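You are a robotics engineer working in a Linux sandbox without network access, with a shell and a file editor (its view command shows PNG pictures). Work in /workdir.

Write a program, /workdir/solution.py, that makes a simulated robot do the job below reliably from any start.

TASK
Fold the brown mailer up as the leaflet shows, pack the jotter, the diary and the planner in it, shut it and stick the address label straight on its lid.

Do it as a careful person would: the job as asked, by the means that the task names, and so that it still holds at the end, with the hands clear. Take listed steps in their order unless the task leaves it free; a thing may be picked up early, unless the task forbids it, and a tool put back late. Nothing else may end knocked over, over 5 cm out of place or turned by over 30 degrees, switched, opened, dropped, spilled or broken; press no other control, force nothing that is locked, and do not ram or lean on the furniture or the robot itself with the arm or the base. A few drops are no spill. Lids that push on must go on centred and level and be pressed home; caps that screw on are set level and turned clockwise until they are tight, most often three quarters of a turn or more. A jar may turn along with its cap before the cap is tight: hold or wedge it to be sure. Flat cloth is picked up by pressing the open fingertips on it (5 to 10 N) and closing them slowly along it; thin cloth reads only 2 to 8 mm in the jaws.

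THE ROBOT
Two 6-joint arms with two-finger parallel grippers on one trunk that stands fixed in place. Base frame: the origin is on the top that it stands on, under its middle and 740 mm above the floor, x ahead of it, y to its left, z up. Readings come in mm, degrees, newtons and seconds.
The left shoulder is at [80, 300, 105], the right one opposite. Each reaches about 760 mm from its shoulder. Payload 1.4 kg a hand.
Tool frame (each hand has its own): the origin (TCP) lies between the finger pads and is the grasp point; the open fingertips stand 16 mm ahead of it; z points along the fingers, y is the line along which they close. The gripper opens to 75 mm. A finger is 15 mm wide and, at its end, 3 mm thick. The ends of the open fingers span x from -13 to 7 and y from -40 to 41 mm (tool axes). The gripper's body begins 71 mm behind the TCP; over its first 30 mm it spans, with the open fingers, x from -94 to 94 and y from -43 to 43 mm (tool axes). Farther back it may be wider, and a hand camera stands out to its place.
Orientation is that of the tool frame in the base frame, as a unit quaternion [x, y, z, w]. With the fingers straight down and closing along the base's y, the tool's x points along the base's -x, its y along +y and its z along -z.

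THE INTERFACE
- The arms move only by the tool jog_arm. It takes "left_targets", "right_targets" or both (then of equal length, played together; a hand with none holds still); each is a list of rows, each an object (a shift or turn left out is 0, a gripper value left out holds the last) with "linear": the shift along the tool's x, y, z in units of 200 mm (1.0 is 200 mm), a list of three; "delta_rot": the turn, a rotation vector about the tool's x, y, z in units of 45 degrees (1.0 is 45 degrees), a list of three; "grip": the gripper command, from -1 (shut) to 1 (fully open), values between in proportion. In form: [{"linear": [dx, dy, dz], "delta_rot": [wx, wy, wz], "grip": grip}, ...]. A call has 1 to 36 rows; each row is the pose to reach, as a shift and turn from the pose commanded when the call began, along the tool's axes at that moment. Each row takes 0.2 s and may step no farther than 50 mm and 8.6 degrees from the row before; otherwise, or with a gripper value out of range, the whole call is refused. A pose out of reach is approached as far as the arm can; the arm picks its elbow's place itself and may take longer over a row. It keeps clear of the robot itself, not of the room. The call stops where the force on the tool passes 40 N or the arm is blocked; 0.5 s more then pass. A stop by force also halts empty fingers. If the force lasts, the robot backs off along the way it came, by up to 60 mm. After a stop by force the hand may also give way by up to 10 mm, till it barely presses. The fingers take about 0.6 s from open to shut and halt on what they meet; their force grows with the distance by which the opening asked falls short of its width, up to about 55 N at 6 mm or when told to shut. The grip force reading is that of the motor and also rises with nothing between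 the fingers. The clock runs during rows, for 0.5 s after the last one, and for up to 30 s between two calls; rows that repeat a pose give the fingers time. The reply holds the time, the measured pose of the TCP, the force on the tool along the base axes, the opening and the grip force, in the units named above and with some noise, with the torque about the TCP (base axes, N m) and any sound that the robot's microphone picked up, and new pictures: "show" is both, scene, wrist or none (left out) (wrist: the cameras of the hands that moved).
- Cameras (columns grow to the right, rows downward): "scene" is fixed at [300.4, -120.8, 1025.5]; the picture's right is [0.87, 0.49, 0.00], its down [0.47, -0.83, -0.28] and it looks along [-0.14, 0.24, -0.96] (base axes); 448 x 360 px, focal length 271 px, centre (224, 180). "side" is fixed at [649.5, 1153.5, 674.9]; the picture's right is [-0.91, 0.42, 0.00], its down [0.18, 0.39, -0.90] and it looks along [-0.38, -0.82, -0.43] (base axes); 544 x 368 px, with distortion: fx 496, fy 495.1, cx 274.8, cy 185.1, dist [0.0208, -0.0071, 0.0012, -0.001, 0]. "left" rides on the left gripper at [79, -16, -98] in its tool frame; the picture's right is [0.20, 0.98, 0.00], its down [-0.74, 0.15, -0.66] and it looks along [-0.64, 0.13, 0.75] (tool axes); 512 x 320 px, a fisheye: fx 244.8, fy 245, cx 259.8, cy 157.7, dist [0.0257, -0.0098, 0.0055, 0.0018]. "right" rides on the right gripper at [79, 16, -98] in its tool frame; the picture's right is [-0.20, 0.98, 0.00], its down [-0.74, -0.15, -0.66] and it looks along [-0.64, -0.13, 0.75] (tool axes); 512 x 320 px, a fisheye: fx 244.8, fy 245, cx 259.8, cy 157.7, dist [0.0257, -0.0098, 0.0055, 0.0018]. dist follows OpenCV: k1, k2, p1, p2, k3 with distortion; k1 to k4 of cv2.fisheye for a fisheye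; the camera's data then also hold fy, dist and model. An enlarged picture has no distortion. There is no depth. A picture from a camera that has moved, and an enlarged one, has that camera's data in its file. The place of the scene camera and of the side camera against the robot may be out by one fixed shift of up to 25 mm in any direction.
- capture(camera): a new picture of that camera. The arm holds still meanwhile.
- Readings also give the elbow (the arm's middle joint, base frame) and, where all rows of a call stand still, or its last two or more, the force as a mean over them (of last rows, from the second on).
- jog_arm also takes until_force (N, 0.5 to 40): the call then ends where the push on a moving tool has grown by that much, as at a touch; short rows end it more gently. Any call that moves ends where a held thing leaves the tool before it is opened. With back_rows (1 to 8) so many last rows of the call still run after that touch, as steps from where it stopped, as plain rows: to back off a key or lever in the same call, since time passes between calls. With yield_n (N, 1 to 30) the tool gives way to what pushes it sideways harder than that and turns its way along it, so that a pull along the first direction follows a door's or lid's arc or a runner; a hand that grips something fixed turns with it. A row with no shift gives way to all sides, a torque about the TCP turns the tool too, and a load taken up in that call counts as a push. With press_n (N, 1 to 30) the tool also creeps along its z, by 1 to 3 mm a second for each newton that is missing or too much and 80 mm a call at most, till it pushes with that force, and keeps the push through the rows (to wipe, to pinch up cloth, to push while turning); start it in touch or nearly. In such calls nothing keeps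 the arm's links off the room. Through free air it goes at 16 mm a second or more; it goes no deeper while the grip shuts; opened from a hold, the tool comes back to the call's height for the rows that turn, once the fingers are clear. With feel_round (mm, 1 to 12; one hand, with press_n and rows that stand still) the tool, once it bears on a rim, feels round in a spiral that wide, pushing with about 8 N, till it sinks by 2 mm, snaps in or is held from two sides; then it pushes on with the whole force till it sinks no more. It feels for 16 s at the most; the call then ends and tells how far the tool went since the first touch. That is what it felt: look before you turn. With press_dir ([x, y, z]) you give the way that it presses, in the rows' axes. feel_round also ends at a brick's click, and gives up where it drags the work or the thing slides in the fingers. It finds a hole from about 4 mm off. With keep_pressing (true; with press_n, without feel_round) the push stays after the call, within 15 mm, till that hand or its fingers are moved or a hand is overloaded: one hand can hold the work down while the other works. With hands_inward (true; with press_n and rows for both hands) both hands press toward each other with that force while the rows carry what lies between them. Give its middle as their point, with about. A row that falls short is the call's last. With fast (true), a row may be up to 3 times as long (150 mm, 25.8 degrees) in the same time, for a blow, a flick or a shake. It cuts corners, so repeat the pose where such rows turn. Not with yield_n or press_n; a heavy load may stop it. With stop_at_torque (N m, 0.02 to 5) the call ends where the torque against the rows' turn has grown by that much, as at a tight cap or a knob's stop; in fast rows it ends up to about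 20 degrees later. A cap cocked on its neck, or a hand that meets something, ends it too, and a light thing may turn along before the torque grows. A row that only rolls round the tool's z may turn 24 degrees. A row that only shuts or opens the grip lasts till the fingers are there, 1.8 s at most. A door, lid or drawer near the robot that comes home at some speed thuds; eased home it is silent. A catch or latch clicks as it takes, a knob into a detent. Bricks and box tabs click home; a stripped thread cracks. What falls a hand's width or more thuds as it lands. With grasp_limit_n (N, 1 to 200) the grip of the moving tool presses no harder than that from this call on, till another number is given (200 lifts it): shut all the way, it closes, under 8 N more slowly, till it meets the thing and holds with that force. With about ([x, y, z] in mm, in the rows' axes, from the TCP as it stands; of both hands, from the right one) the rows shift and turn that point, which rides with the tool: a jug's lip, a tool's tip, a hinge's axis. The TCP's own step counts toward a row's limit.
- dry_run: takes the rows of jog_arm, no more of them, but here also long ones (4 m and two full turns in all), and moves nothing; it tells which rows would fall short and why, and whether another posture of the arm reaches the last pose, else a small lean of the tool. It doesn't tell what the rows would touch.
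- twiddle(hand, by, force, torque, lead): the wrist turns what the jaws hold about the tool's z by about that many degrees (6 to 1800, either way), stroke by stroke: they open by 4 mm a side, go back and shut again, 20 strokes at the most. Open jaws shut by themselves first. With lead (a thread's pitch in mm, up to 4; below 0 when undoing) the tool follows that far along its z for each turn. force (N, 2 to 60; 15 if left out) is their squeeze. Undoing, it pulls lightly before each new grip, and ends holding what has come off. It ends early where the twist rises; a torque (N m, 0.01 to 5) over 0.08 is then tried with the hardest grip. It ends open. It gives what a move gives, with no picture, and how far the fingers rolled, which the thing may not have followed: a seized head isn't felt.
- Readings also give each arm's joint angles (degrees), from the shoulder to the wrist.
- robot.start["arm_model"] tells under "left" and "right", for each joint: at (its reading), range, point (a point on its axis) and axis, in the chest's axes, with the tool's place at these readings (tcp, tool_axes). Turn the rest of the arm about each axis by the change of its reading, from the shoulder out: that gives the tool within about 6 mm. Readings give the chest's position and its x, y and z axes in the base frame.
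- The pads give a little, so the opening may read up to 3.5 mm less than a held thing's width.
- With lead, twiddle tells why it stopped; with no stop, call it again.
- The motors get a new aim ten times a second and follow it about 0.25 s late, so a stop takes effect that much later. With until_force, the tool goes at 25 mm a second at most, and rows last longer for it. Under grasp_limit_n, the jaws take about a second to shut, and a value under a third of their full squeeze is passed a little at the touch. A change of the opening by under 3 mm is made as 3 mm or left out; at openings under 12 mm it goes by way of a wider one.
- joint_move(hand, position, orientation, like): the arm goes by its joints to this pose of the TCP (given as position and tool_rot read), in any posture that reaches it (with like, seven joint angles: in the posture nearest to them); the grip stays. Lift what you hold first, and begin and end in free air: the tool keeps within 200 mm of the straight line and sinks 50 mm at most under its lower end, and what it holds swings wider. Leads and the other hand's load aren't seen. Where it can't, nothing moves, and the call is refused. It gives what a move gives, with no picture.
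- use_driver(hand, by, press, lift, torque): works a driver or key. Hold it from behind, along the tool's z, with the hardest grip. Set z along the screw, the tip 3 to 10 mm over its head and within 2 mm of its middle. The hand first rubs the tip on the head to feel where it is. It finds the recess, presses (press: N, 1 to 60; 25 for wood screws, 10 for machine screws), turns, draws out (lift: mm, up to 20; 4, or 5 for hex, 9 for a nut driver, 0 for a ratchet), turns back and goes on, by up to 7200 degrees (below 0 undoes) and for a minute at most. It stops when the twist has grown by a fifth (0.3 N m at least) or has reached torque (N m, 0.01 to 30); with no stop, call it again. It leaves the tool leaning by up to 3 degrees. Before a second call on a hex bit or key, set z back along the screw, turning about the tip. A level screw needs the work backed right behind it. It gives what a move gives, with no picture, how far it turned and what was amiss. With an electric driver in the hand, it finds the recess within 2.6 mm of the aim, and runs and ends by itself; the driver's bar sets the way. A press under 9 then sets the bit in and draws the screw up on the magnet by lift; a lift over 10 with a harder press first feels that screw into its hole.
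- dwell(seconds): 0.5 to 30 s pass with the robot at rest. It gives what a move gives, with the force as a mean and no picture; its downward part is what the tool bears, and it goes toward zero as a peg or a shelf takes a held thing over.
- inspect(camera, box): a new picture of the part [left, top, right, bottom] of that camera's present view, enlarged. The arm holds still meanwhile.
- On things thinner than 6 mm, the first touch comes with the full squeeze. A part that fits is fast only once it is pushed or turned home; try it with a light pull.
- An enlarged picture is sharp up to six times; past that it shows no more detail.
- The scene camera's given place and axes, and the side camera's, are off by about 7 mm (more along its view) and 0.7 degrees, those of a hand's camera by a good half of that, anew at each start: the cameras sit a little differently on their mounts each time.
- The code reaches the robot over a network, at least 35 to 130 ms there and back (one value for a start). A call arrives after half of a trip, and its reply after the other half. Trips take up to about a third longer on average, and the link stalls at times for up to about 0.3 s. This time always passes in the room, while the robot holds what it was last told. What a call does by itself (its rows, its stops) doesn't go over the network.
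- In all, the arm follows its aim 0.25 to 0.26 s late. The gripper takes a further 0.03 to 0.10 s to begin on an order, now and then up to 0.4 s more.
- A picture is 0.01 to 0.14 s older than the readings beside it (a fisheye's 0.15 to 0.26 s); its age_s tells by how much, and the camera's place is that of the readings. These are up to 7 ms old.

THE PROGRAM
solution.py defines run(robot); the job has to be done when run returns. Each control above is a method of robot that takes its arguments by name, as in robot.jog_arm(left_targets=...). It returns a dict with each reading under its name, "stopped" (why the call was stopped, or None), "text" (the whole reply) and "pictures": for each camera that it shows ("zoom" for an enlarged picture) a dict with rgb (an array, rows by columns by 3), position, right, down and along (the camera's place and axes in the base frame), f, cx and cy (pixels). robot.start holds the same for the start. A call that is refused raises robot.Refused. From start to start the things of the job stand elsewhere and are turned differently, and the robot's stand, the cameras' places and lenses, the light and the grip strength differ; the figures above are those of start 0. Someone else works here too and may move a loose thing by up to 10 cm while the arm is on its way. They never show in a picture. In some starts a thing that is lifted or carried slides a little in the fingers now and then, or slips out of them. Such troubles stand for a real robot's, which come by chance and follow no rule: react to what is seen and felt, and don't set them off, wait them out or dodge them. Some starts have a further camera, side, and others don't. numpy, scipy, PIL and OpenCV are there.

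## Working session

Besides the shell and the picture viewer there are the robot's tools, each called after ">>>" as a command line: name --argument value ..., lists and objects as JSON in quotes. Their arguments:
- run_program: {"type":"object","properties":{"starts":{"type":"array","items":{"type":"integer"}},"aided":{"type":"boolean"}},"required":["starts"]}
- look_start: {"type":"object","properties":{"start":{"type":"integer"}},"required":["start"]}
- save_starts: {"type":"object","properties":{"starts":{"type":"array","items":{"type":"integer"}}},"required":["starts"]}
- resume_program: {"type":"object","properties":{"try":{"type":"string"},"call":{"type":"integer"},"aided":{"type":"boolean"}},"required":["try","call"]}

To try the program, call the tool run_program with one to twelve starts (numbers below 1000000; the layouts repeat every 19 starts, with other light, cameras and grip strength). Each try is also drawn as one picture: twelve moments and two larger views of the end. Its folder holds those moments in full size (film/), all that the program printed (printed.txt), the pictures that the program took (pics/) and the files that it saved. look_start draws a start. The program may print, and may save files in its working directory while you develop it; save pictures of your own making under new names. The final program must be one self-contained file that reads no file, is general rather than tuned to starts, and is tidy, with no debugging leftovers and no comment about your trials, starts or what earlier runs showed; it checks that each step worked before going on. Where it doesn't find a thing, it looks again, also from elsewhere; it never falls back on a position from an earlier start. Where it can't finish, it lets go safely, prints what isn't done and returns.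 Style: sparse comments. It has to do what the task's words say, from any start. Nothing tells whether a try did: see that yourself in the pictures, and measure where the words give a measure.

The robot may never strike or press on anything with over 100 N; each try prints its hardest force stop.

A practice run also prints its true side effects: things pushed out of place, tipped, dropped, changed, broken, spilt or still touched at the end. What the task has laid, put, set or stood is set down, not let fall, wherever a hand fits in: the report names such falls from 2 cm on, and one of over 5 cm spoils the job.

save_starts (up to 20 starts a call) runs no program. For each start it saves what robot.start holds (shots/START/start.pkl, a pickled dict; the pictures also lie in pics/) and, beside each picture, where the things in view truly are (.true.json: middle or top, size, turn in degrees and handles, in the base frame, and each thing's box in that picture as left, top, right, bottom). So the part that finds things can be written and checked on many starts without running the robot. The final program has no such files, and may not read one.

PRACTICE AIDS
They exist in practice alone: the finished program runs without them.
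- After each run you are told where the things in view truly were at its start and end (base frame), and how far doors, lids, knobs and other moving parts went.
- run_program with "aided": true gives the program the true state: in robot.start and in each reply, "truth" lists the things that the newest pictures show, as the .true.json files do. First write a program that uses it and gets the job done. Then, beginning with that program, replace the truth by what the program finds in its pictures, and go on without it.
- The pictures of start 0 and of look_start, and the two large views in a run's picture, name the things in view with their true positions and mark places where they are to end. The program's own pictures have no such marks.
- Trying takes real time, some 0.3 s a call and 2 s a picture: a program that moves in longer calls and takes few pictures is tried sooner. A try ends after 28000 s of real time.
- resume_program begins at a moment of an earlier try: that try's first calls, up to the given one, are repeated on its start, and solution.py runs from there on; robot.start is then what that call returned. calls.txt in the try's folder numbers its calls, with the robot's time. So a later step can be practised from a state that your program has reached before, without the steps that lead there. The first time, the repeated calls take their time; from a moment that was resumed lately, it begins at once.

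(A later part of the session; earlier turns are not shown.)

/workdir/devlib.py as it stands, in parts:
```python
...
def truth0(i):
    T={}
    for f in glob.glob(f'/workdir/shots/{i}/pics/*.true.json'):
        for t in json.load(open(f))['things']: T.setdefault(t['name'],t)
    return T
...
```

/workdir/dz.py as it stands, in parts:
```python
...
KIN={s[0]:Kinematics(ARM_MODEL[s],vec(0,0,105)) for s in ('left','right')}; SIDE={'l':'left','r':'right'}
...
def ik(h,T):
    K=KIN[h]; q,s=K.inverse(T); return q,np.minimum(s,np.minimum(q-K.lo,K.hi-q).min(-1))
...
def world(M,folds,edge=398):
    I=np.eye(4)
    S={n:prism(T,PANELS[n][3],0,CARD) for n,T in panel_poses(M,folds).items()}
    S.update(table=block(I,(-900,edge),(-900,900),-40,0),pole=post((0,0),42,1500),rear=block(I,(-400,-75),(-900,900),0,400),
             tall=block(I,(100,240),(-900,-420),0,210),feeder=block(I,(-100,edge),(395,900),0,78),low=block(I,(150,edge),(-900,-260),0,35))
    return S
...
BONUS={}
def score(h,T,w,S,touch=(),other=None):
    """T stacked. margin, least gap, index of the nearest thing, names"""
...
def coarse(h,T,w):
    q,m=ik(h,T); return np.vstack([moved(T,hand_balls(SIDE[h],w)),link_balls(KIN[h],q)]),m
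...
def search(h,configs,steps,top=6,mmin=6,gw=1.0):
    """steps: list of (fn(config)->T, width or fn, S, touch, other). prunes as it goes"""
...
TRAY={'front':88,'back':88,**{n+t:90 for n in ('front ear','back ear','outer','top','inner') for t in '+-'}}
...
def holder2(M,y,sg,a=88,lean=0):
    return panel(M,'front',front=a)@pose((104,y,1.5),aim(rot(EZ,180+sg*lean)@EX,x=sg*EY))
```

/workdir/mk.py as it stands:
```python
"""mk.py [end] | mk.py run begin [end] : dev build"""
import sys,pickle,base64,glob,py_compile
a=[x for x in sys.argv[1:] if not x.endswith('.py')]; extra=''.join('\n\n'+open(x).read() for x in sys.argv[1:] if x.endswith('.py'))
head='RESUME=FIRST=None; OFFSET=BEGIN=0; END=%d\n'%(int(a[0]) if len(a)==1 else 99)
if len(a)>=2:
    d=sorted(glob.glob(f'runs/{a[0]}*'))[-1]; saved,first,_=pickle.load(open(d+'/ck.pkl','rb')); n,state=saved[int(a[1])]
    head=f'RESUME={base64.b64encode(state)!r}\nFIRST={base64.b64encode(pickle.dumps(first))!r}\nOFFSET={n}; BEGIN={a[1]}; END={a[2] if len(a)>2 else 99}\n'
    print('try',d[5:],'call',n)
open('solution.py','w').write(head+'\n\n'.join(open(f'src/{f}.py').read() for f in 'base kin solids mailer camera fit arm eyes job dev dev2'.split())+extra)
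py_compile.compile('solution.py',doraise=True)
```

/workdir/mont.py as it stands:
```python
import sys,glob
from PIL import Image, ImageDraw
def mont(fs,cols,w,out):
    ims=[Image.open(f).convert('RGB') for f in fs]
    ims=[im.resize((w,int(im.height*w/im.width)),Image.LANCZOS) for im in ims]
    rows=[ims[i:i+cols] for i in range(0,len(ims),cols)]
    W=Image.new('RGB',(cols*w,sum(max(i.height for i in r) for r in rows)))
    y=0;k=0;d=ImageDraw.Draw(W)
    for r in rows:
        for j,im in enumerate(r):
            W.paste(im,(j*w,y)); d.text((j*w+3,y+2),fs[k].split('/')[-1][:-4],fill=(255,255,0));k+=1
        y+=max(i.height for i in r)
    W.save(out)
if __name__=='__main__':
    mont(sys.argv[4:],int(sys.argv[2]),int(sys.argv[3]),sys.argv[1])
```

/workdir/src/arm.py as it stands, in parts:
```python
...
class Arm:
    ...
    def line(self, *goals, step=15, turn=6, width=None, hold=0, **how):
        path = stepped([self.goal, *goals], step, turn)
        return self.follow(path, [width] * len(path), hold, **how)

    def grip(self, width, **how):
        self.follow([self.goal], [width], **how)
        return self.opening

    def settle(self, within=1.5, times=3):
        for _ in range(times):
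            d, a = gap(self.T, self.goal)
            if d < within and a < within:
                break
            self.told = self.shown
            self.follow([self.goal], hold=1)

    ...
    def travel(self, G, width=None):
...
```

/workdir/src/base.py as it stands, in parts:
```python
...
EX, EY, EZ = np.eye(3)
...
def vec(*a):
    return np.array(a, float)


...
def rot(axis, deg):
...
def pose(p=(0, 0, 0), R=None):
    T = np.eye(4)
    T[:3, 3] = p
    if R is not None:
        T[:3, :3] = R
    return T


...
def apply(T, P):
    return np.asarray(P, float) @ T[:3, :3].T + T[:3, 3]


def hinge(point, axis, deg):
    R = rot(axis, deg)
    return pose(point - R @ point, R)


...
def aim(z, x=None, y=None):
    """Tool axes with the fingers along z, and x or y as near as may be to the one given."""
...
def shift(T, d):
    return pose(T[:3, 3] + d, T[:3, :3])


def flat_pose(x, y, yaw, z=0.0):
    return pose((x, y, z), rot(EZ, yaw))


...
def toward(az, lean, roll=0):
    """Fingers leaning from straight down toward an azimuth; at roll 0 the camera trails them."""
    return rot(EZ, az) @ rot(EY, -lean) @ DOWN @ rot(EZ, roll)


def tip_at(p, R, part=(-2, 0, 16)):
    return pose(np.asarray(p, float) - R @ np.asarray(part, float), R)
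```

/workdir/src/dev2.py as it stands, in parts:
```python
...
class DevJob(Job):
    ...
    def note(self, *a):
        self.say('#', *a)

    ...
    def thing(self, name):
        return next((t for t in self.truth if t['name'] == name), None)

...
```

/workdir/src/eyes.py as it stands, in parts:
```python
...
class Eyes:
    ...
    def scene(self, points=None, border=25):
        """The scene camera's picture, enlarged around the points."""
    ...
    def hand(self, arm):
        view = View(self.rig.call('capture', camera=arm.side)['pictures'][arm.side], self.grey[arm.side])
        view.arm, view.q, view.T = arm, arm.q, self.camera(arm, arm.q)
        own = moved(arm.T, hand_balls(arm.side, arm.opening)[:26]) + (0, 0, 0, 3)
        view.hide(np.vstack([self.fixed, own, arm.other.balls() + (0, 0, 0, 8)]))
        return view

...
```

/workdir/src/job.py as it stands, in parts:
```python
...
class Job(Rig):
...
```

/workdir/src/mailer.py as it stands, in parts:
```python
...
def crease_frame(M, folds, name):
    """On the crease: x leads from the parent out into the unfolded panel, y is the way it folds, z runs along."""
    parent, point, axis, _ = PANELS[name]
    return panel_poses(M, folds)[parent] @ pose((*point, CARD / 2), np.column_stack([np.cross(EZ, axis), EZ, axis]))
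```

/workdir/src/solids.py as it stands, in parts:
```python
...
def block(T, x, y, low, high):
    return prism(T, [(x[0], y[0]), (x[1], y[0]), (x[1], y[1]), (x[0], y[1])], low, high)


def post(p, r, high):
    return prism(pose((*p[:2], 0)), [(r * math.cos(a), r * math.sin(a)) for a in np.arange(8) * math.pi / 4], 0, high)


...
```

View /workdir/v/a.png

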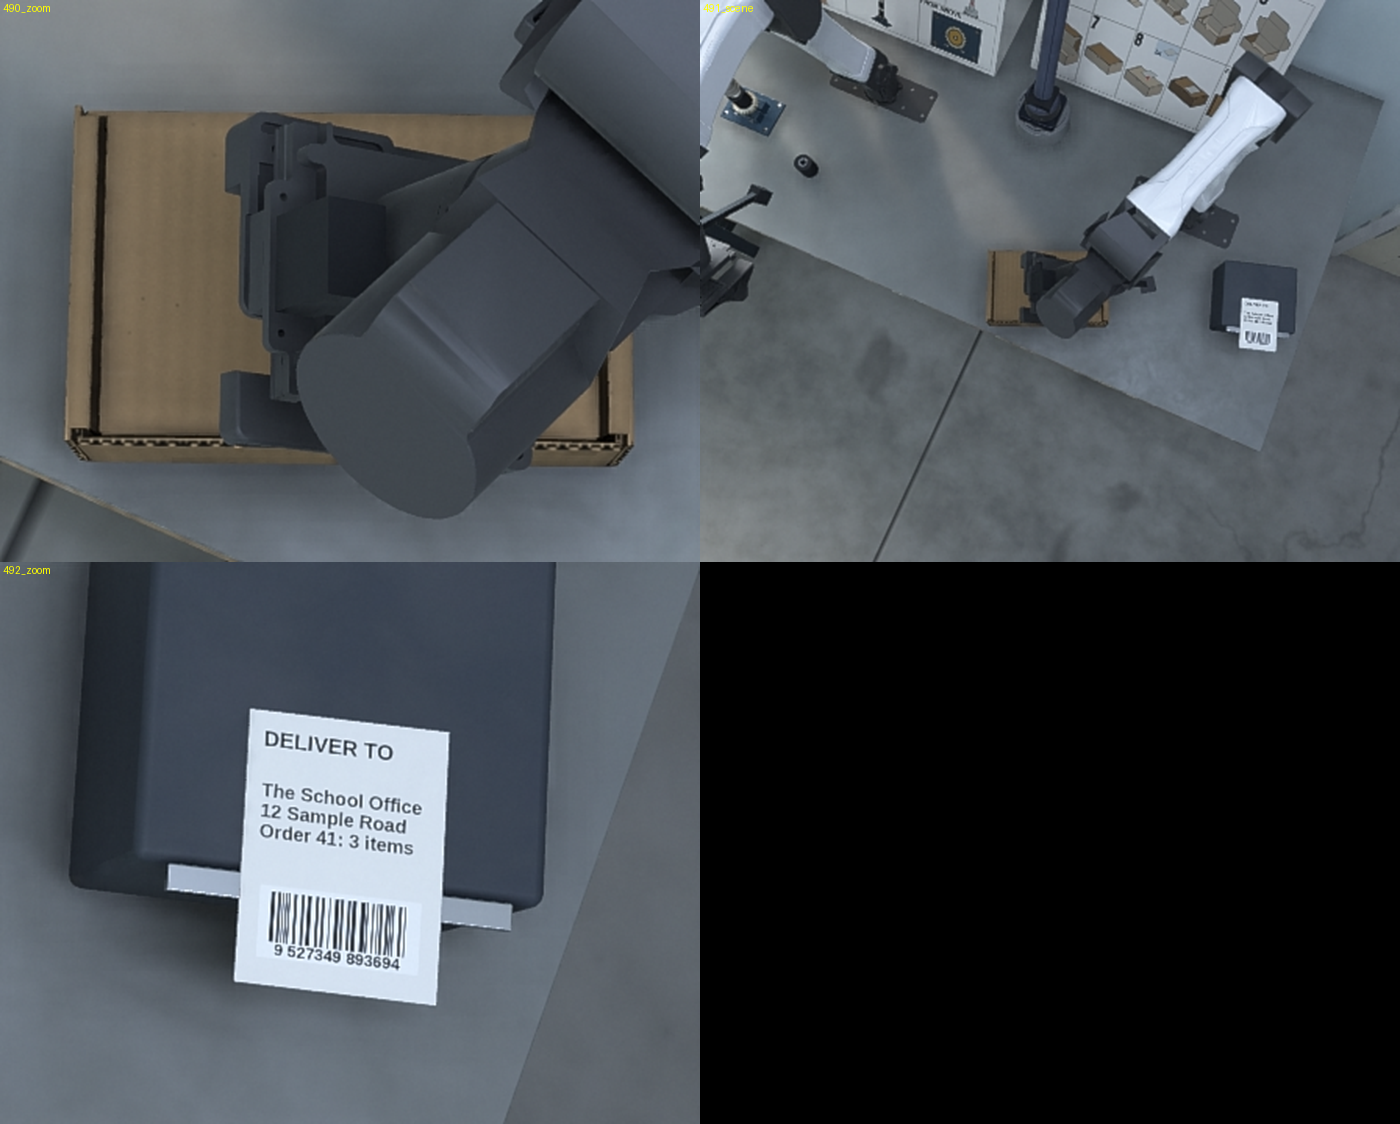

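```bash
cd /workdir; cat > /tmp/s5.py <<'E'
from dz import *
def grasp(L,beta,psi,flip,y,x=32):
    B=L@hinge(vec(21,0,0),-EY,beta)
    d=rot(EZ,psi)@EX
    return B@tip_at(vec(x,y,0)+4*d,aim(d,y=flip*EZ),(-2,0,16))
for i in range(19):
    t=truth0(i)['address label']; L=flat_pose(*t['centre'][:2],t['yaw']-90,75); I=np.eye(4)
    S=dict(table=block(I,(-900,398),(-900,900),-40,0),rear=block(I,(-400,-75),(-900,900),0,400),feeder=block(L,(-103,17),(-59,59),-75,0),bar=block(L,(10,21),(-50,50),-3,0),box=block(flat_pose(292,150,25),(-60,60),(-100,100),0,68))
    BONUS.update(feeder=8,bar=8); row=[]
    for psi in (180,160,140,120,100,200,220):
        best=None
        for beta in (0,15,30,45,60,75):
            y=0 if abs(psi-180)<30 else -22 if psi<180 else 22
            r=search('l',[(1,),(-1,)],[((lambda c:grasp(L,beta,psi,c[0],y)),0,S),((lambda c:grasp(L,beta,psi,c[0],y)@pose((0,0,-30))),24,S)],1,5)
            if r and r[0][0]>=5: best=f'{beta}{"+" if r[0][1][0]>0 else "-"}({r[0][0]})'; break
        row.append(f'{psi}:{best}')
    print(i,t['centre'][:2],t['yaw']-90,' '.join(row))
E
python3 - < /tmp/s5.py
```

```text
0 [49.0, 506.0] 1.0 180:75+(9) 160:45+(9) 140:45+(12) 120:None 100:None 200:None 220:None
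1 [217.0, 475.0] 17.0 180:None 160:75-(6) 140:75-(6) 120:None 100:None 200:None 220:None
2 [236.0, 465.0] 10.0 180:None 160:75-(6) 140:75-(7) 120:75-(6) 100:None 200:None 220:None
3 [224.0, 481.0] 17.0 180:None 160:75-(6) 140:75-(6) 120:75-(5) 100:None 200:None 220:None
4 [235.0, 454.0] -7.0 180:None 160:75+(11) 140:75-(13) 120:60-(8) 100:None 200:None 220:None
5 [176.0, 510.0] 21.0 180:None 160:75-(9) 140:75-(11) 120:75-(8) 100:None 200:None 220:None
6 [332.0, 460.0] -5.0 180:None 160:75-(7) 140:75-(13) 120:75+(12) 100:None 200:None 220:None
7 [135.0, 531.0] -6.0 180:75+(7) 160:60+(14) 140:45+(13) 120:15-(6) 100:None 200:None 220:None
8 [156.0, 511.0] 1.0 180:None 160:60+(7) 140:60+(13) 120:45-(9) 100:None 200:None 220:None
9 [253.0, 509.0] -5.0 180:None 160:75+(13) 140:60-(11) 120:45-(9) 100:45+(5) 200:None 220:None
10 [281.0, 514.0] 0.0 180:None 160:75+(8) 140:60-(6) 120:60+(10) 100:None 200:None 220:None
11 [305.0, 462.0] -11.0 180:None 160:75+(9) 140:60-(5) 120:60-(9) 100:None 200:None 220:None
12 [141.0, 469.0] -30.0 180:75+(9) 160:45+(7) 140:None 120:None 100:None 200:None 220:None
13 [215.0, 479.0] 15.0 180:None 160:75-(7) 140:75-(8) 120:75-(7) 100:None 200:None 220:None
14 [192.0, 459.0] 28.0 180:None 160:None 140:None 120:None 100:None 200:None 220:None
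15 [121.0, 635.0] 11.0 180:None 160:60+(8) 140:45+(13) 120:15+(6) 100:15+(7) 200:None 220:None
16 [317.0, 451.0] -12.0 180:None 160:75+(8) 140:75-(13) 120:60-(7) 100:None 200:None 220:None
17 [240.0, 514.0] 0.0 180:None 160:75+(12) 140:60-(9) 120:45-(6) 100:None 200:None 220:None
18 [65.0, 536.0] 14.0 180:75+(6) 160:60+(12) 140:45+(10) 120:30-(10) 100:None 200:None 220:None
```

```bash
cd /workdir; cat > /tmp/s6.py <<'E'
from dz import *
print(KIN['l'].lo,KIN['l'].hi)
for i in range(19):
    t=truth0(i)['address label']; L=flat_pose(*t['centre'][:2],t['yaw']-90,75); I=np.eye(4)
    S=dict(table=block(I,(-900,398),(-900,900),-40,0),rear=block(I,(-400,-75),(-900,900),0,400),feeder=block(L,(-103,17),(-59,59),-75,0))
    BONUS.update(feeder=6); row=[]
    for psi in (80,90,105,120,140,160,180,270):
        best='  -  '
        for g in range(0,91,5):
            p=(33,-18*math.sin(math.radians(psi)),0)
            def G(c): return L@tip_at(p,toward(psi,90-g,90*c[0]),(-2,0,10))
            r=search('l',[(1,),(-1,)],[(G,0,S),((lambda c:G(c)@pose((0,0,-30))),20,S)],1,5)
            if r and r[0][0]>=3: best=f'{g:3d}{"+" if r[0][1][0]>0 else "-"} '; break
        row.append(best)
    print(f'{i:2d}',f"{t['centre'][0]:4.0f} {t['centre'][1]:4.0f} {t['yaw']-90:4.0f}",' '.join(row))
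E
python3 - < /tmp/s6.py
```

```text
[-148.  -88.    2.  -88.    2. -118.] [173. 118. 175.  88. 178. 118.]
 0   49  506    1  40-   40-   60-   35+   20+   40+   60+   80- 
 1  217  475   17  10+   20+   40+   60+   75+   80+   80-   75- 
 2  236  465   10  10+   20+   40+   55+   75+   80+   80-   80- 
 3  224  481   17  10+   20+   40+   60+   75+   80+   80-   80- 
 4  235  454   -7  10+   10+   20+   40+   60+   75+   80+   80- 
 5  176  510   21  10+   15+   30+   50+   70+   75+   80+   80- 
 6  332  460   -5  10+   10+   30+   65+   85+   85+   85+   90- 
 7  135  531   -6  35-   55-   10+   10+   30+   50+   70+   80+ 
 8  156  511    1  60+   10+   10+   20+   45+   65+   75+   80+ 
 9  253  509   -5   5+   10+   10+   30+   60+   80+   85+   85- 
10  281  514    0   5+   10+   20+   45+   75+   85+   85+   85- 
11  305  462  -11   5+   10+   20+   45+   70+   80+   85+   85- 
12  141  469  -30  45-   50-   70-   75+   25+   40+   60+   80- 
13  215  479   15  10+   20+   35+   55+   70+   80+   80-   80- 
14  192  459   28  25+   35+   50+   65+   75+   80+   80+   70- 
15  121  635   11  15+   10+    5+   10+   35+   80+   90+   85+ 
16  317  451  -12  10+   10+   20+   45+   75+   85+   85+   85- 
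17  240  514    0   5+   10+   15+   35+   65+   80+   85+   85- 
18   65  536   14  35-   50+   10+   15+   35+   55+   70+   80+ 
```

```bash
cd /workdir
cat > exp/l1.py <<'E'
def peek(self):
    self.eyes.scene()
    t = self.thing('address label')
    self.L = L = self.gauge @ flat_pose(*t['centre'][:2], t['yaw'] - 90, 75)
    self.feeder = L
    arm = self.left
    def see(tag, hand=True):
        self.eyes.scene(apply(arm.T, [(-70, -70, -30), (70, 70, 70)]), 5)
        t = self.thing('address label')
        if hand:
            self.eyes.hand(arm)
        self.note(tag, t and {k: t[k] for k in ('centre', 'yaw', 'tilt', 'size', 'foot_top_z')})
    G = L @ tip_at((33, -18, 0), toward(82, 76, 90), (-2, 0, 10))
    arm.travel(G @ pose((0, 0, -35)), 24)
    see('before')
    arm.line(G, step=8)
    arm.settle()
    see('at')
    arm.grip(0)
    see('shut')
    arm.line(shift(G, (0, 0, 20)), step=3)
    see('up20')
    arm.line(shift(G, (20, 0, 70)), step=5)
    see('up70')
def solids(self):
    out = _solids(self)
    if hasattr(self, 'feeder'):
        out[5] = block(self.feeder, (-103, 17), (-59, 59), -75, 0)
    return out
_steps, _solids = Job.steps, Job.solids
def steps(self):
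    yield from list(_steps(self))[:27]
    yield self.peek,
Job.peek, Job.steps, Job.solids = peek, steps, solids
E
python3 mk.py 052 27 exp/l1.py
```

```text
try 052_start1 call 425
```

>>> resume_program --try "052_start1" --call 425 --aided true

```text
start 1: the program ran to its end; ended at 1161 s after 18 calls; force stops 0; side effects: order label is still touched; picture: runs/054_start1/film.png
truly, at the start (base frame, mm): brown mailer middle [240.0, 153.0, 2.0], turned 84.0 degrees; jotter middle [303.0, -129.0, 8.0], turned 105.0 degrees; brown mailer inside top [236.0, 154.0, 3.0], turned 84.0 degrees; diary middle [193.0, -196.0, 8.0], turned 93.0 degrees; planner middle [83.0, -112.0, 8.0], turned 106.0 degrees; address label middle [217.0, 475.0, 75.0], turned 107.0 degrees; brown mailer right front ear middle [341.0, 265.0, 2.0], turned to -0.0 degrees (shut 90.0, open 0.0); spare roller middle [258.0, -350.0, 17.0], turned 90.0 degrees; brown mailer right wall top middle [256.0, 319.0, 2.0], turned to 0.0 degrees (shut 90.0, open 0.0); brown mailer right outer wall middle [253.0, 284.0, 2.0], turned to -0.0 degrees (shut 90.0, open 0.0); brown mailer right inner wall middle [259.0, 354.0, 2.0], turned to 0.0 degrees (shut 90.0, open 0.0); brown mailer front wall middle [331.0, 144.0, 2.0], turned to 0.0 degrees (shut 90.0, open 0.0); brown mailer right back ear middle [162.0, 283.0, 2.0], turned to 0.0 degrees (shut 90.0, open 0.0); nylon spacer middle [198.0, -500.0, 122.0], turned 90.0 degrees; rubber roller middle [198.0, -500.0, 145.0], turned 90.0 degrees; worn roller middle [198.0, -500.0, 99.0], turned 90.0 degrees
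truly, at the end (base frame, mm): address label middle [236.0, 474.0, 140.0], turned 107.0 degrees; label feeder middle [176.0, 462.0, 38.0], turned 107.0 degrees; brown mailer right wall top middle [256.0, 226.0, 67.0], turned to 82.8 degrees (shut 90.0, open 0.0); brown mailer right outer wall middle [255.0, 229.0, 34.0], turned to 89.6 degrees (shut 90.0, open 0.0); brown mailer right inner wall middle [258.0, 222.0, 35.0], turned to 96.5 degrees (shut 90.0, open 0.0); spare roller middle [258.0, -350.0, 17.0], turned 90.0 degrees; brown mailer front wall middle [348.0, 162.0, 34.0], turned to 88.3 degrees (shut 90.0, open 0.0); brown mailer tuck flap middle [345.0, 160.0, 33.0], turned to 88.5 degrees (shut 90.0, open 0.0); brown mailer lid middle [293.0, 138.0, 64.0], turned to 91.1 degrees (shut 90.0, open 0.0); rubber roller middle [198.0, -500.0, 145.0], turned 90.0 degrees; nylon spacer middle [198.0, -500.0, 122.0], turned 90.0 degrees; worn roller middle [198.0, -500.0, 99.0], turned 90.0 degrees; brown mailer left wall top middle [331.0, 51.0, 67.0], turned to 77.4 degrees (shut 90.0, open 0.0); nylon spacer middle [198.0, -500.0, 76.0], turned 90.0 degrees; brown mailer left outer wall middle [332.0, 48.0, 34.0], turned to 89.7 degrees (shut 90.0, open 0.0); rubber roller middle [198.0, -500.0, 53.0], turned 90.0 degrees
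truly, parts that move: brown mailer right front ear turns from 90 (shut) to 0 (open) degrees: -0 at the start, -0 to 89.5 on the way, 89.5 at the end; brown mailer right wall top turns from 90 (shut) to 0 (open) degrees: 0 at the start, 0 to 82.8 on the way, 82.8 at the end; brown mailer right outer wall turns from 90 (shut) to 0 (open) degrees: -0 at the start, -0 to 89.6 on the way, 89.6 at the end; brown mailer right inner wall turns from 90 (shut) to 0 (open) degrees: 0 at the start, 0 to 96.5 on the way, 96.5 at the end; brown mailer front wall turns from 90 (shut) to 0 (open) degrees: 0 at the start, 0 to 88.3 on the way, 88.3 at the end; brown mailer right back ear turns from 90 (shut) to 0 (open) degrees: 0 at the start, 0 to 0 on the way, 0 at the end; brown mailer lid turns from 90 (shut) to 0 (open) degrees: 91.1 at the start, 91.1 to 91.1 on the way, 91.1 at the end; brown mailer tuck flap turns from 90 (shut) to 0 (open) degrees: 88.5 at the start, 88.5 to 88.5 on the way, 88.5 at the end
```

```bash
cd /workdir; d=$(ls -d runs/* | tail -1); cut -c1-200 $d/log.txt; python3 mont.py v/a.png 4 440 $(ls $d/pics/*.png | tail -10)
```

```text
[425] #### stage 27 peek
[427] l 1145.4 [326, 171, 138] e [0, -2, 1] 0 F [2, -1, 0] o 23.8 
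[428] l 1152.3 [255, 431, 85] e [0, -1, -1] 0 F [3, -1, -2] o 23.8 
[430] # before {'centre': [217.0, 475.0, 75.0], 'yaw': 107.0, 'tilt': 0, 'size': [58.0, 80.0, 0.0], 'foot_top_z': [75.0, 76.0]}
[431] l 1153.9 [250, 464, 77] e [1, -1, -1] 0 F [2, -1, -1] o 23.8 
[432] l 1154.9 [249, 466, 77] e [0, 1, -1] 0 F [2, -2, -1] o 23.8 
[434] # at {'centre': [217.0, 475.0, 75.0], 'yaw': 107.0, 'tilt': 0, 'size': [58.0, 80.0, 0.0], 'foot_top_z': [75.0, 76.0]}
[435] l 1156.0 [249, 467, 78] e [0, 2, 1] 1 F [0, -3, -1] o 0.2 
[437] # shut {'centre': [217.0, 475.0, 77.0], 'yaw': 107.0, 'tilt': 0, 'size': [58.0, 80.0, 0.0], 'foot_top_z': [74.0, 81.0]}
[438] l 1158.1 [248, 467, 96] e [-1, 1, -2] 0 F [1, 0, -1] o 0.2 
[440] # up20 {'centre': [217.0, 474.0, 89.0], 'yaw': 107.0, 'tilt': 12, 'size': [58.0, 80.0, 0.0], 'foot_top_z': [80.0, 98.0]}
[441] l 1160.9 [268, 466, 147] e [-1, 1, 0] 0 F [0, -1, -2] o 0.2 
[443] # up70 {'centre': [236.0, 474.0, 140.0], 'yaw': 107.0, 'tilt': 13, 'size': [58.0, 80.0, 0.0], 'foot_top_z': [131.0, 149.0]}
```

View /workdir/v/a.png

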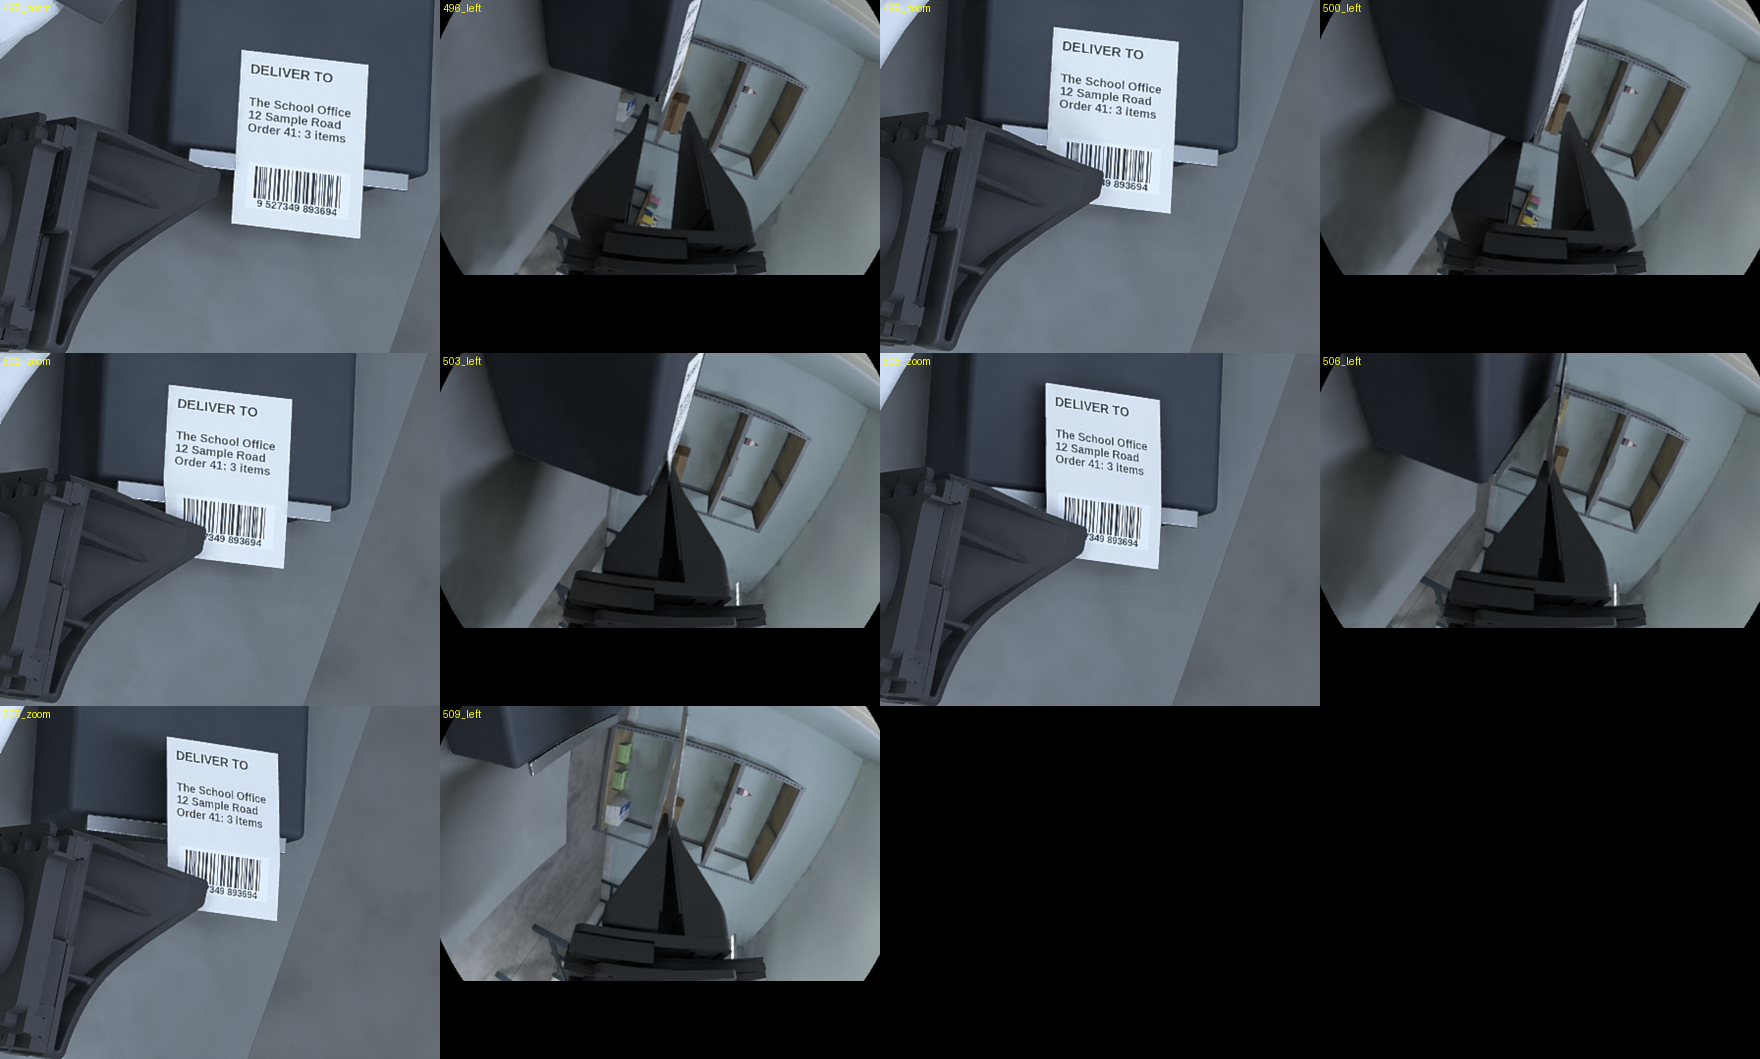

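```bash
cd /workdir; cat > /tmp/s7.py <<'E'
from dz import *
I=np.eye(4)
for m in ((292,150,25),(295,120,25),(300,110,20)):
  M=flat_pose(*m)
  S=dict(table=block(I,(-900,398),(-900,900),-40,0),rear=block(I,(-400,-75),(-900,900),0,400),box=block(M,(-60,60),(-100,100),0,68),pole=post((0,0),42,1500))
  for psi in (80,90,105,120,140):
    row=[]
    for turn in (0,180):
      for g in (15,20,25,30,40):
        Lt=M@flat_pose(0,0,turn,68)
        def G(c): return Lt@tip_at((33,-18,7),toward(psi,90-g,90),(-2,0,10))
        r=search('l',[(1,)],[(G,0,S),((lambda c:G(c)@pose((0,0,-30))),10,S),((lambda c:shift(G(c),(0,0,40))),0,S)],1,0)
        if r: row.append(f'{turn}/{g}:m{r[0][2]} g{r[0][3]}{r[0][4][:3]}')
    print(m,psi,' | '.join(row))
M=flat_pose(292,150,25); Lt=M@flat_pose(0,0,180,68)
S=dict(table=block(I,(-900,398),(-900,900),-40,0),box=block(M,(-60,60),(-100,100),0,60),pole=post((0,0),42,1500))
for psi in (80,140):
  o=coarse('l',Lt@tip_at((33,-18,7),toward(psi,65,90),(-2,0,10)),0)[0]
  print(psi,search('r',itertools.product((60,75,90,105,120),(15,25,35,45),(-90,-45,0,45,90)),[((lambda c:tip_at(apply(Lt,(-12,8,0)),toward(*c))),0,S,('box',),o)],3))
E
python3 - < /tmp/s7.py
```

```text
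(292, 150, 25) 80 
(292, 150, 25) 90 
(292, 150, 25) 105 
(292, 150, 25) 120 180/30:m4 g2box | 180/40:m13 g2box
(292, 150, 25) 140 180/15:m0 g3box | 180/20:m5 g3box | 180/25:m9 g2box | 180/30:m13 g2box | 180/40:m21 g2box
(295, 120, 25) 80 
(295, 120, 25) 90 
(295, 120, 25) 105 
(295, 120, 25) 120 180/25:m2 g2box | 180/30:m6 g2box | 180/40:m16 g2box
(295, 120, 25) 140 180/15:m6 g3box | 180/20:m10 g3box | 180/25:m14 g2box | 180/30:m18 g2box | 180/40:m26 g2box
(300, 110, 20) 80 
(300, 110, 20) 90 
(300, 110, 20) 105 
(300, 110, 20) 120 180/25:m1 g2box | 180/30:m6 g2box | 180/40:m15 g2box
(300, 110, 20) 140 180/15:m3 g3box | 180/20:m7 g3box | 180/25:m11 g2box | 180/30:m16 g2box | 180/40:m24 g2box
80 [(23, (105, 45, 0), 41, 23, 'other@0'), (23, (120, 45, 0), 23, 24, 'other@0'), (23, (90, 45, 0), 54, 23, 'other@0')]
140 [(23, (120, 45, 0), 23, 23, 'other@0'), (23, (105, 45, 0), 41, 23, 'other@0'), (22, (90, 45, 0), 54, 22, 'other@0')]
```

```bash
cd /workdir; cat > /tmp/s8.py <<'E'
from dz import *
I=np.eye(4)
def vp(M,lid,tuck,tilt,width=None):
    K=crease_frame(M,{**TRAY,'lid':lid},'tuck')
    lean=np.interp(lid,(5,68,78,96),(30,41,66,100))+0.42*(114-tuck)
    tip,out=vec(0.25*(114-tuck)-36,-1.5,0),rot(EZ,tuck)@-EY
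    width=width or (1.5-out@tip)/(out@rot(EZ,-lean)@EY)
    return K@tip_at(tip,rot(EZ,-lean)@rot(EY,tilt)@aim(-EX,y=EY),(-2,-width/2,16)),width
for x in (285,300):
 for y in (30,60,90):
  for yaw in (5,15,25,35):
    M=flat_pose(x,y,yaw); steps=[]
    for lid,a,w,off in ((-6,64,75,35),(-6,64,75,0),(2,90,None,0),(8,114,None,0),(35,114,None,0),(68,114,None,0),(96,114,46,0),(96,114,46,45)):
        S=world(M,{**TRAY,'tuck':a,'lid':lid,'wing+':95,'wing-':95})
        steps.append(((lambda c,lid=lid,a=a,w=w,off=off: vp(M,lid,a,c[0],w)[0]@pose((0,0,-off))),vp(M,lid,a,0,w)[1],S,('tuck','lid','front'),None))
    A=search('l',[(t,) for t in range(-48,-19,4)],steps,1,0)
    if not A or A[0][0]<5: continue
    S=dict(table=block(I,(-900,398),(-900,900),-40,0),rear=block(I,(-400,-75),(-900,900),0,400),pole=post((0,0),42,1500)); row=[]
    for psi in (80,90,110,140):
        Lt=M@flat_pose(0,0,180,68)
        def G(c): return Lt@tip_at((33,-18,7),toward(psi,65,90),(-2,0,10))
        r=search('l',[(1,)],[(G,0,S),((lambda c:G(c)@pose((0,0,-30))),10,S),((lambda c:shift(G(c),(0,0,40))),0,S)],1,-20)
        row.append(r and f'm{r[0][2]} g{r[0][3]}')
    print(x,y,yaw,A[0],row,'hold',round(float(ik('l',holder2(M,0,1))[1])))
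E
python3 - < /tmp/s8.py
```

```text
285 30 5 (25, (-40,), 29, 25, 'lid@3') [[], [], 'm3 g-7', 'm14 g52'] hold 17
285 30 15 (17, (-44,), 34, 17, 'pole@1') [[], [], 'm4 g44', 'm23 g18'] hold 18
285 60 5 (25, (-40,), 25, 25, 'lid@3') [[], [], [], 'm9 g66'] hold 20
285 60 15 (25, (-40,), 31, 25, 'lid@3') [[], [], 'm2 g12', 'm17 g45'] hold 21
285 60 25 (17, (-48,), 27, 17, 'lid@3') [[], [], 'm5 g56', 'm26 g7'] hold 22
285 90 5 (17, (-36,), 17, 25, 'rear@3') [[], [], [], 'm4 g54'] hold 23
285 90 15 (26, (-36,), 26, 28, 'lid@3') [[], [], [], 'm11 g56'] hold 23
285 90 25 (22, (-40,), 25, 22, 'pole@0') [[], [], 'm1 g34', 'm21 g35'] hold 24
300 30 5 (25, (-40,), 26, 25, 'lid@3') [[], 'm-7 g-5', [], 'm13 g62'] hold 16
300 30 15 (21, (-44,), 37, 21, 'lid@3') ['m-5 g-2', [], 'm5 g34', 'm23 g24'] hold 17
300 60 5 (22, (-40,), 22, 25, 'lid@3') [[], [], [], 'm8 g61'] hold 19
300 60 15 (27, (-36,), 29, 27, 'pole@0') [[], [], 'm2 g-3', 'm16 g52'] hold 20
300 60 25 (17, (-48,), 31, 17, 'lid@3') [[], [], 'm5 g47', 'm26 g14'] hold 21
300 90 5 (15, (-36,), 15, 25, 'rear@3') [[], [], [], 'm4 g40'] hold 21
300 90 15 (25, (-36,), 25, 28, 'lid@3') [[], [], [], 'm11 g66'] hold 22
300 90 25 (25, (-40,), 27, 25, 'lid@3') [[], [], 'm2 g20', 'm20 g41'] hold 23
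```

```bash
cd /workdir; cat > /tmp/s9.py <<'E'
from dz import *
I=np.eye(4)
S=dict(table=block(I,(-900,398),(-900,900),-40,0),rear=block(I,(-400,-75),(-900,900),0,400),pole=post((0,0),42,1500))
for m in ((292,150,25),(300,150,32),(300,90,25),(300,60,25),(300,60,15),(300,30,15),(300,0,10),(300,-30,5),(300,-60,0)):
    M=flat_pose(*m); row=[]
    for psi in (80,90,105,120,140):
        Lt=M@flat_pose(0,0,180,68); out='-'
        for g in range(15,80,5):
            def G(c): return Lt@tip_at((33,-18,7),toward(psi,90-g,90),(-2,0,10))
            r=search('l',[(1,)],[(G,0,S),((lambda c:G(c)@pose((0,0,-20))),10,S),((lambda c:shift(G(c),(0,0,40))),0,S)],1,4)
            if r and r[0][0]>=4: out=g; break
        row.append(out)
    print(m,row,ik('l',Lt@tip_at((33,-18,7),toward(80,65,90),(-2,0,10)))[0].round())
E
python3 - < /tmp/s9.py
```

```text
(292, 150, 25) ['-', 75, 65, 45, 20] [   2.  -45.  167.   25.   30. -144.]
(300, 150, 32) ['-', 70, 60, 30, 15] [  11.  -55.  172.   13.   40. -123.]
(300, 90, 25) ['-', 55, 35, 25, 15] [  28.  -39.  171.   -7.   49. -114.]
(300, 60, 25) [60, 45, 30, 20, 15] [  38.  -32.  170.  -18.   57. -108.]
(300, 60, 15) ['-', 65, 40, 25, 15] [  27.  -26.  165.   -7.   40. -124.]
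(300, 30, 15) ['-', 35, 25, 25, 15] [  36.  -21.  164.  -17.   46. -116.]
(300, 0, 10) [15, 20, 25, 20, 15] [  38.  -13.  159.  -19.   45. -118.]
(300, -30, 5) ['-', 15, 20, 15, 15] [  41.   -6.  153.  -18.   43. -121.]
(300, -60, 0) ['-', 15, 15, 15, 15] [  43.    0.  146.  -16.   40. -124.]
```

```bash
cd /workdir
cat > /tmp/s10.py <<'E'
from dz import *
I=np.eye(4)
S0=dict(table=block(I,(-900,398),(-900,900),-40,0),rear=block(I,(-400,-75),(-900,900),0,400),pole=post((0,0),42,1500))
M0=flat_pose(295,140,22)
for psi in (80,90,105,120,140):
    row=[]
    for turn in range(0,91,15):
        M=M0@hinge(vec(0,-45,0),EZ,turn); Lt=M@flat_pose(0,0,180,68)
        def G(c): return Lt@tip_at((33,-18,7),toward(psi,65,90),(-2,0,10))
        r=search('l',[(1,)],[(G,0,S0),((lambda c:G(c)@pose((0,0,-30))),10,S0),((lambda c:shift(G(c),(0,0,40))),0,S0)],1,-20)
        o=coarse('l',G(0),0)[0]; S={**S0,'box':block(M,(-60,60),(-100,100),0,60)}
        p=search('r',itertools.product(range(0,181,30),(25,45,55),(-90,-45,0,45,90)),[((lambda c:tip_at(apply(Lt,(-15,5,0)),toward(*c))),0,S,('box',),o)],1)
        row.append(f"{22+turn}: {r[0][0] if r else '-'}/{p[0][0] if p else '-'}{p[0][1] if p and r and r[0][0]>12 else ''}")
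    print(psi,' | '.join(row))
E
python3 - < /tmp/s10.py
```

```text
80 22: -/26 | 37: -/25 | 52: -1/24 | 67: 7/21 | 82: 22/18(120, 25, 0) | 97: -/16 | 112: 6/15
90 22: -/26 | 37: -/25 | 52: 2/24 | 67: 14/21(120, 45, 0) | 82: -4/18 | 97: -/17 | 112: 6/13
105 22: -/26 | 37: 0/25 | 52: 11/24 | 67: 11/21 | 82: -/18 | 97: 5/16 | 112: -16/10
120 22: -3/26 | 37: 8/25 | 52: 24/24(120, 45, 0) | 67: -/21 | 82: 4/18 | 97: -15/12 | 112: -/12
140 22: 8/25 | 37: 23/25(120, 55, 0) | 52: -/24 | 67: 1/21 | 82: -17/14 | 97: -/15 | 112: -/0
```

```bash
cd /workdir; cat > /tmp/s11.py <<'E'
from dz import *
I=np.eye(4)
S0=dict(table=block(I,(-900,398),(-900,900),-40,0),rear=block(I,(-400,-75),(-900,900),0,400),pole=post((0,0),42,1500))
for m in ((295,140,22),(300,90,20)):
  M0=flat_pose(*m); print(m)
  for psi in (80,100,120,140):
   for g in (25,35):
    row=[]
    for fa in (-50,-40,-30,-20,-10,0,10):
        turn=fa+180-psi-m[2]
        M=M0@hinge(vec(0,-45,0),EZ,turn); Lt=M@flat_pose(0,0,180,68)
        G=Lt@tip_at((33,-18,7),toward(psi,90-g,90),(-2,0,10)); T=np.array([G,G@pose((0,0,-25)),shift(G,(0,0,40))])
        mm,gg,nn=score('l',T,0,S0); row.append(f"{fa}: {mm.min():3.0f} {min(gg.min(),99):3.0f}{nn[gg.argmin()][:1]}")
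    print(psi,g,' | '.join(row))
E
python3 - < /tmp/s11.py
```

```text
(295, 140, 22)
80 25 -50:  -2  -5r | -40:   2  47c | -30:  10  64c | -20:  20  36p | -10:  25  -0p | 0:  23  -6p | 10:  23   7p
80 35 -50:   8  -2r | -40:  12  47r | -30:  18  70t | -20:  27  36p | -10:  35  14p | 0:  33  10p | 10:  31  20p
100 25 -50:  -2 -61r | -40:  -0  27r | -30:   6  51c | -20:  15  52c | -10:  24  15p | 0:  23  -9p | 10:  23  -7p
100 35 -50:   7 -50r | -40:   9  22r | -30:  15  61r | -20:  23  58p | -10:  33  19p | 0:  33   8p | 10:  29  10p
120 25 -50:  -2 -117r | -40:  -2 -19r | -30:   2  40c | -20:  11  39c | -10:  22  38p | 0:  23  -3p | 10:  23 -13p
120 35 -50:   7 -94r | -40:   8 -15r | -30:  12  38r | -20:  19  56c | -10:  28  42p | 0:  33  14p | 10:  29   5p
140 25 -50:  -1 -130r | -40:  -2 -73r | -30:   0   7r | -20:   6  40c | -10:  17  37c | 0:  23  22p | 10:  23  -6p
140 35 -50:   9 -103r | -40:   8 -61r | -30:  10   4r | -20:  15  48r | -10:  24  52c | 0:  33  29p | 10:  31  16p
(300, 90, 20)
80 25 -50:   3  43r | -40:   9  66t | -30:  19  31p | -20:  30  -3p | -10:  25 -17p | 0:  23  -9p | 10:  23   5p
80 35 -50:  13  43r | -40:  19  65p | -30:  27  30p | -20:  38  10p | -10:  35  -2p | 0:  33   6p | 10:  26  21p
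100 25 -50:   1  12r | -40:   6  60r | -30:  14  53p | -20:  25  12p | -10:  25 -14p | 0:  23 -14p | 10:  22  -3p
100 35 -50:  11  15r | -40:  15  56r | -30:  23  51p | -20:  33  16p | -10:  35   0p | 0:  33   0p | 10:  25   7p
120 25 -50:   0 -32r | -40:   3  35r | -30:  10  66t | -20:  20  36p | -10:  25  -4p | 0:  23 -18p | 10:  22 -10p
120 35 -50:  10 -20r | -40:  13  34r | -30:  19  66r | -20:  28  37p | -10:  35  11p | 0:  33  -2p | 10:  26   5p
140 25 -50:   1 -59r | -40:   2   6r | -30:   7  50r | -20:  15  60p | -10:  26  18p | 0:  23  -4p | 10:  23 -11p
140 35 -50:  11 -40r | -40:  12   7r | -30:  16  47r | -20:  23  61p | -10:  33  28p | 0:  33  12p | 10:  28   8p
```

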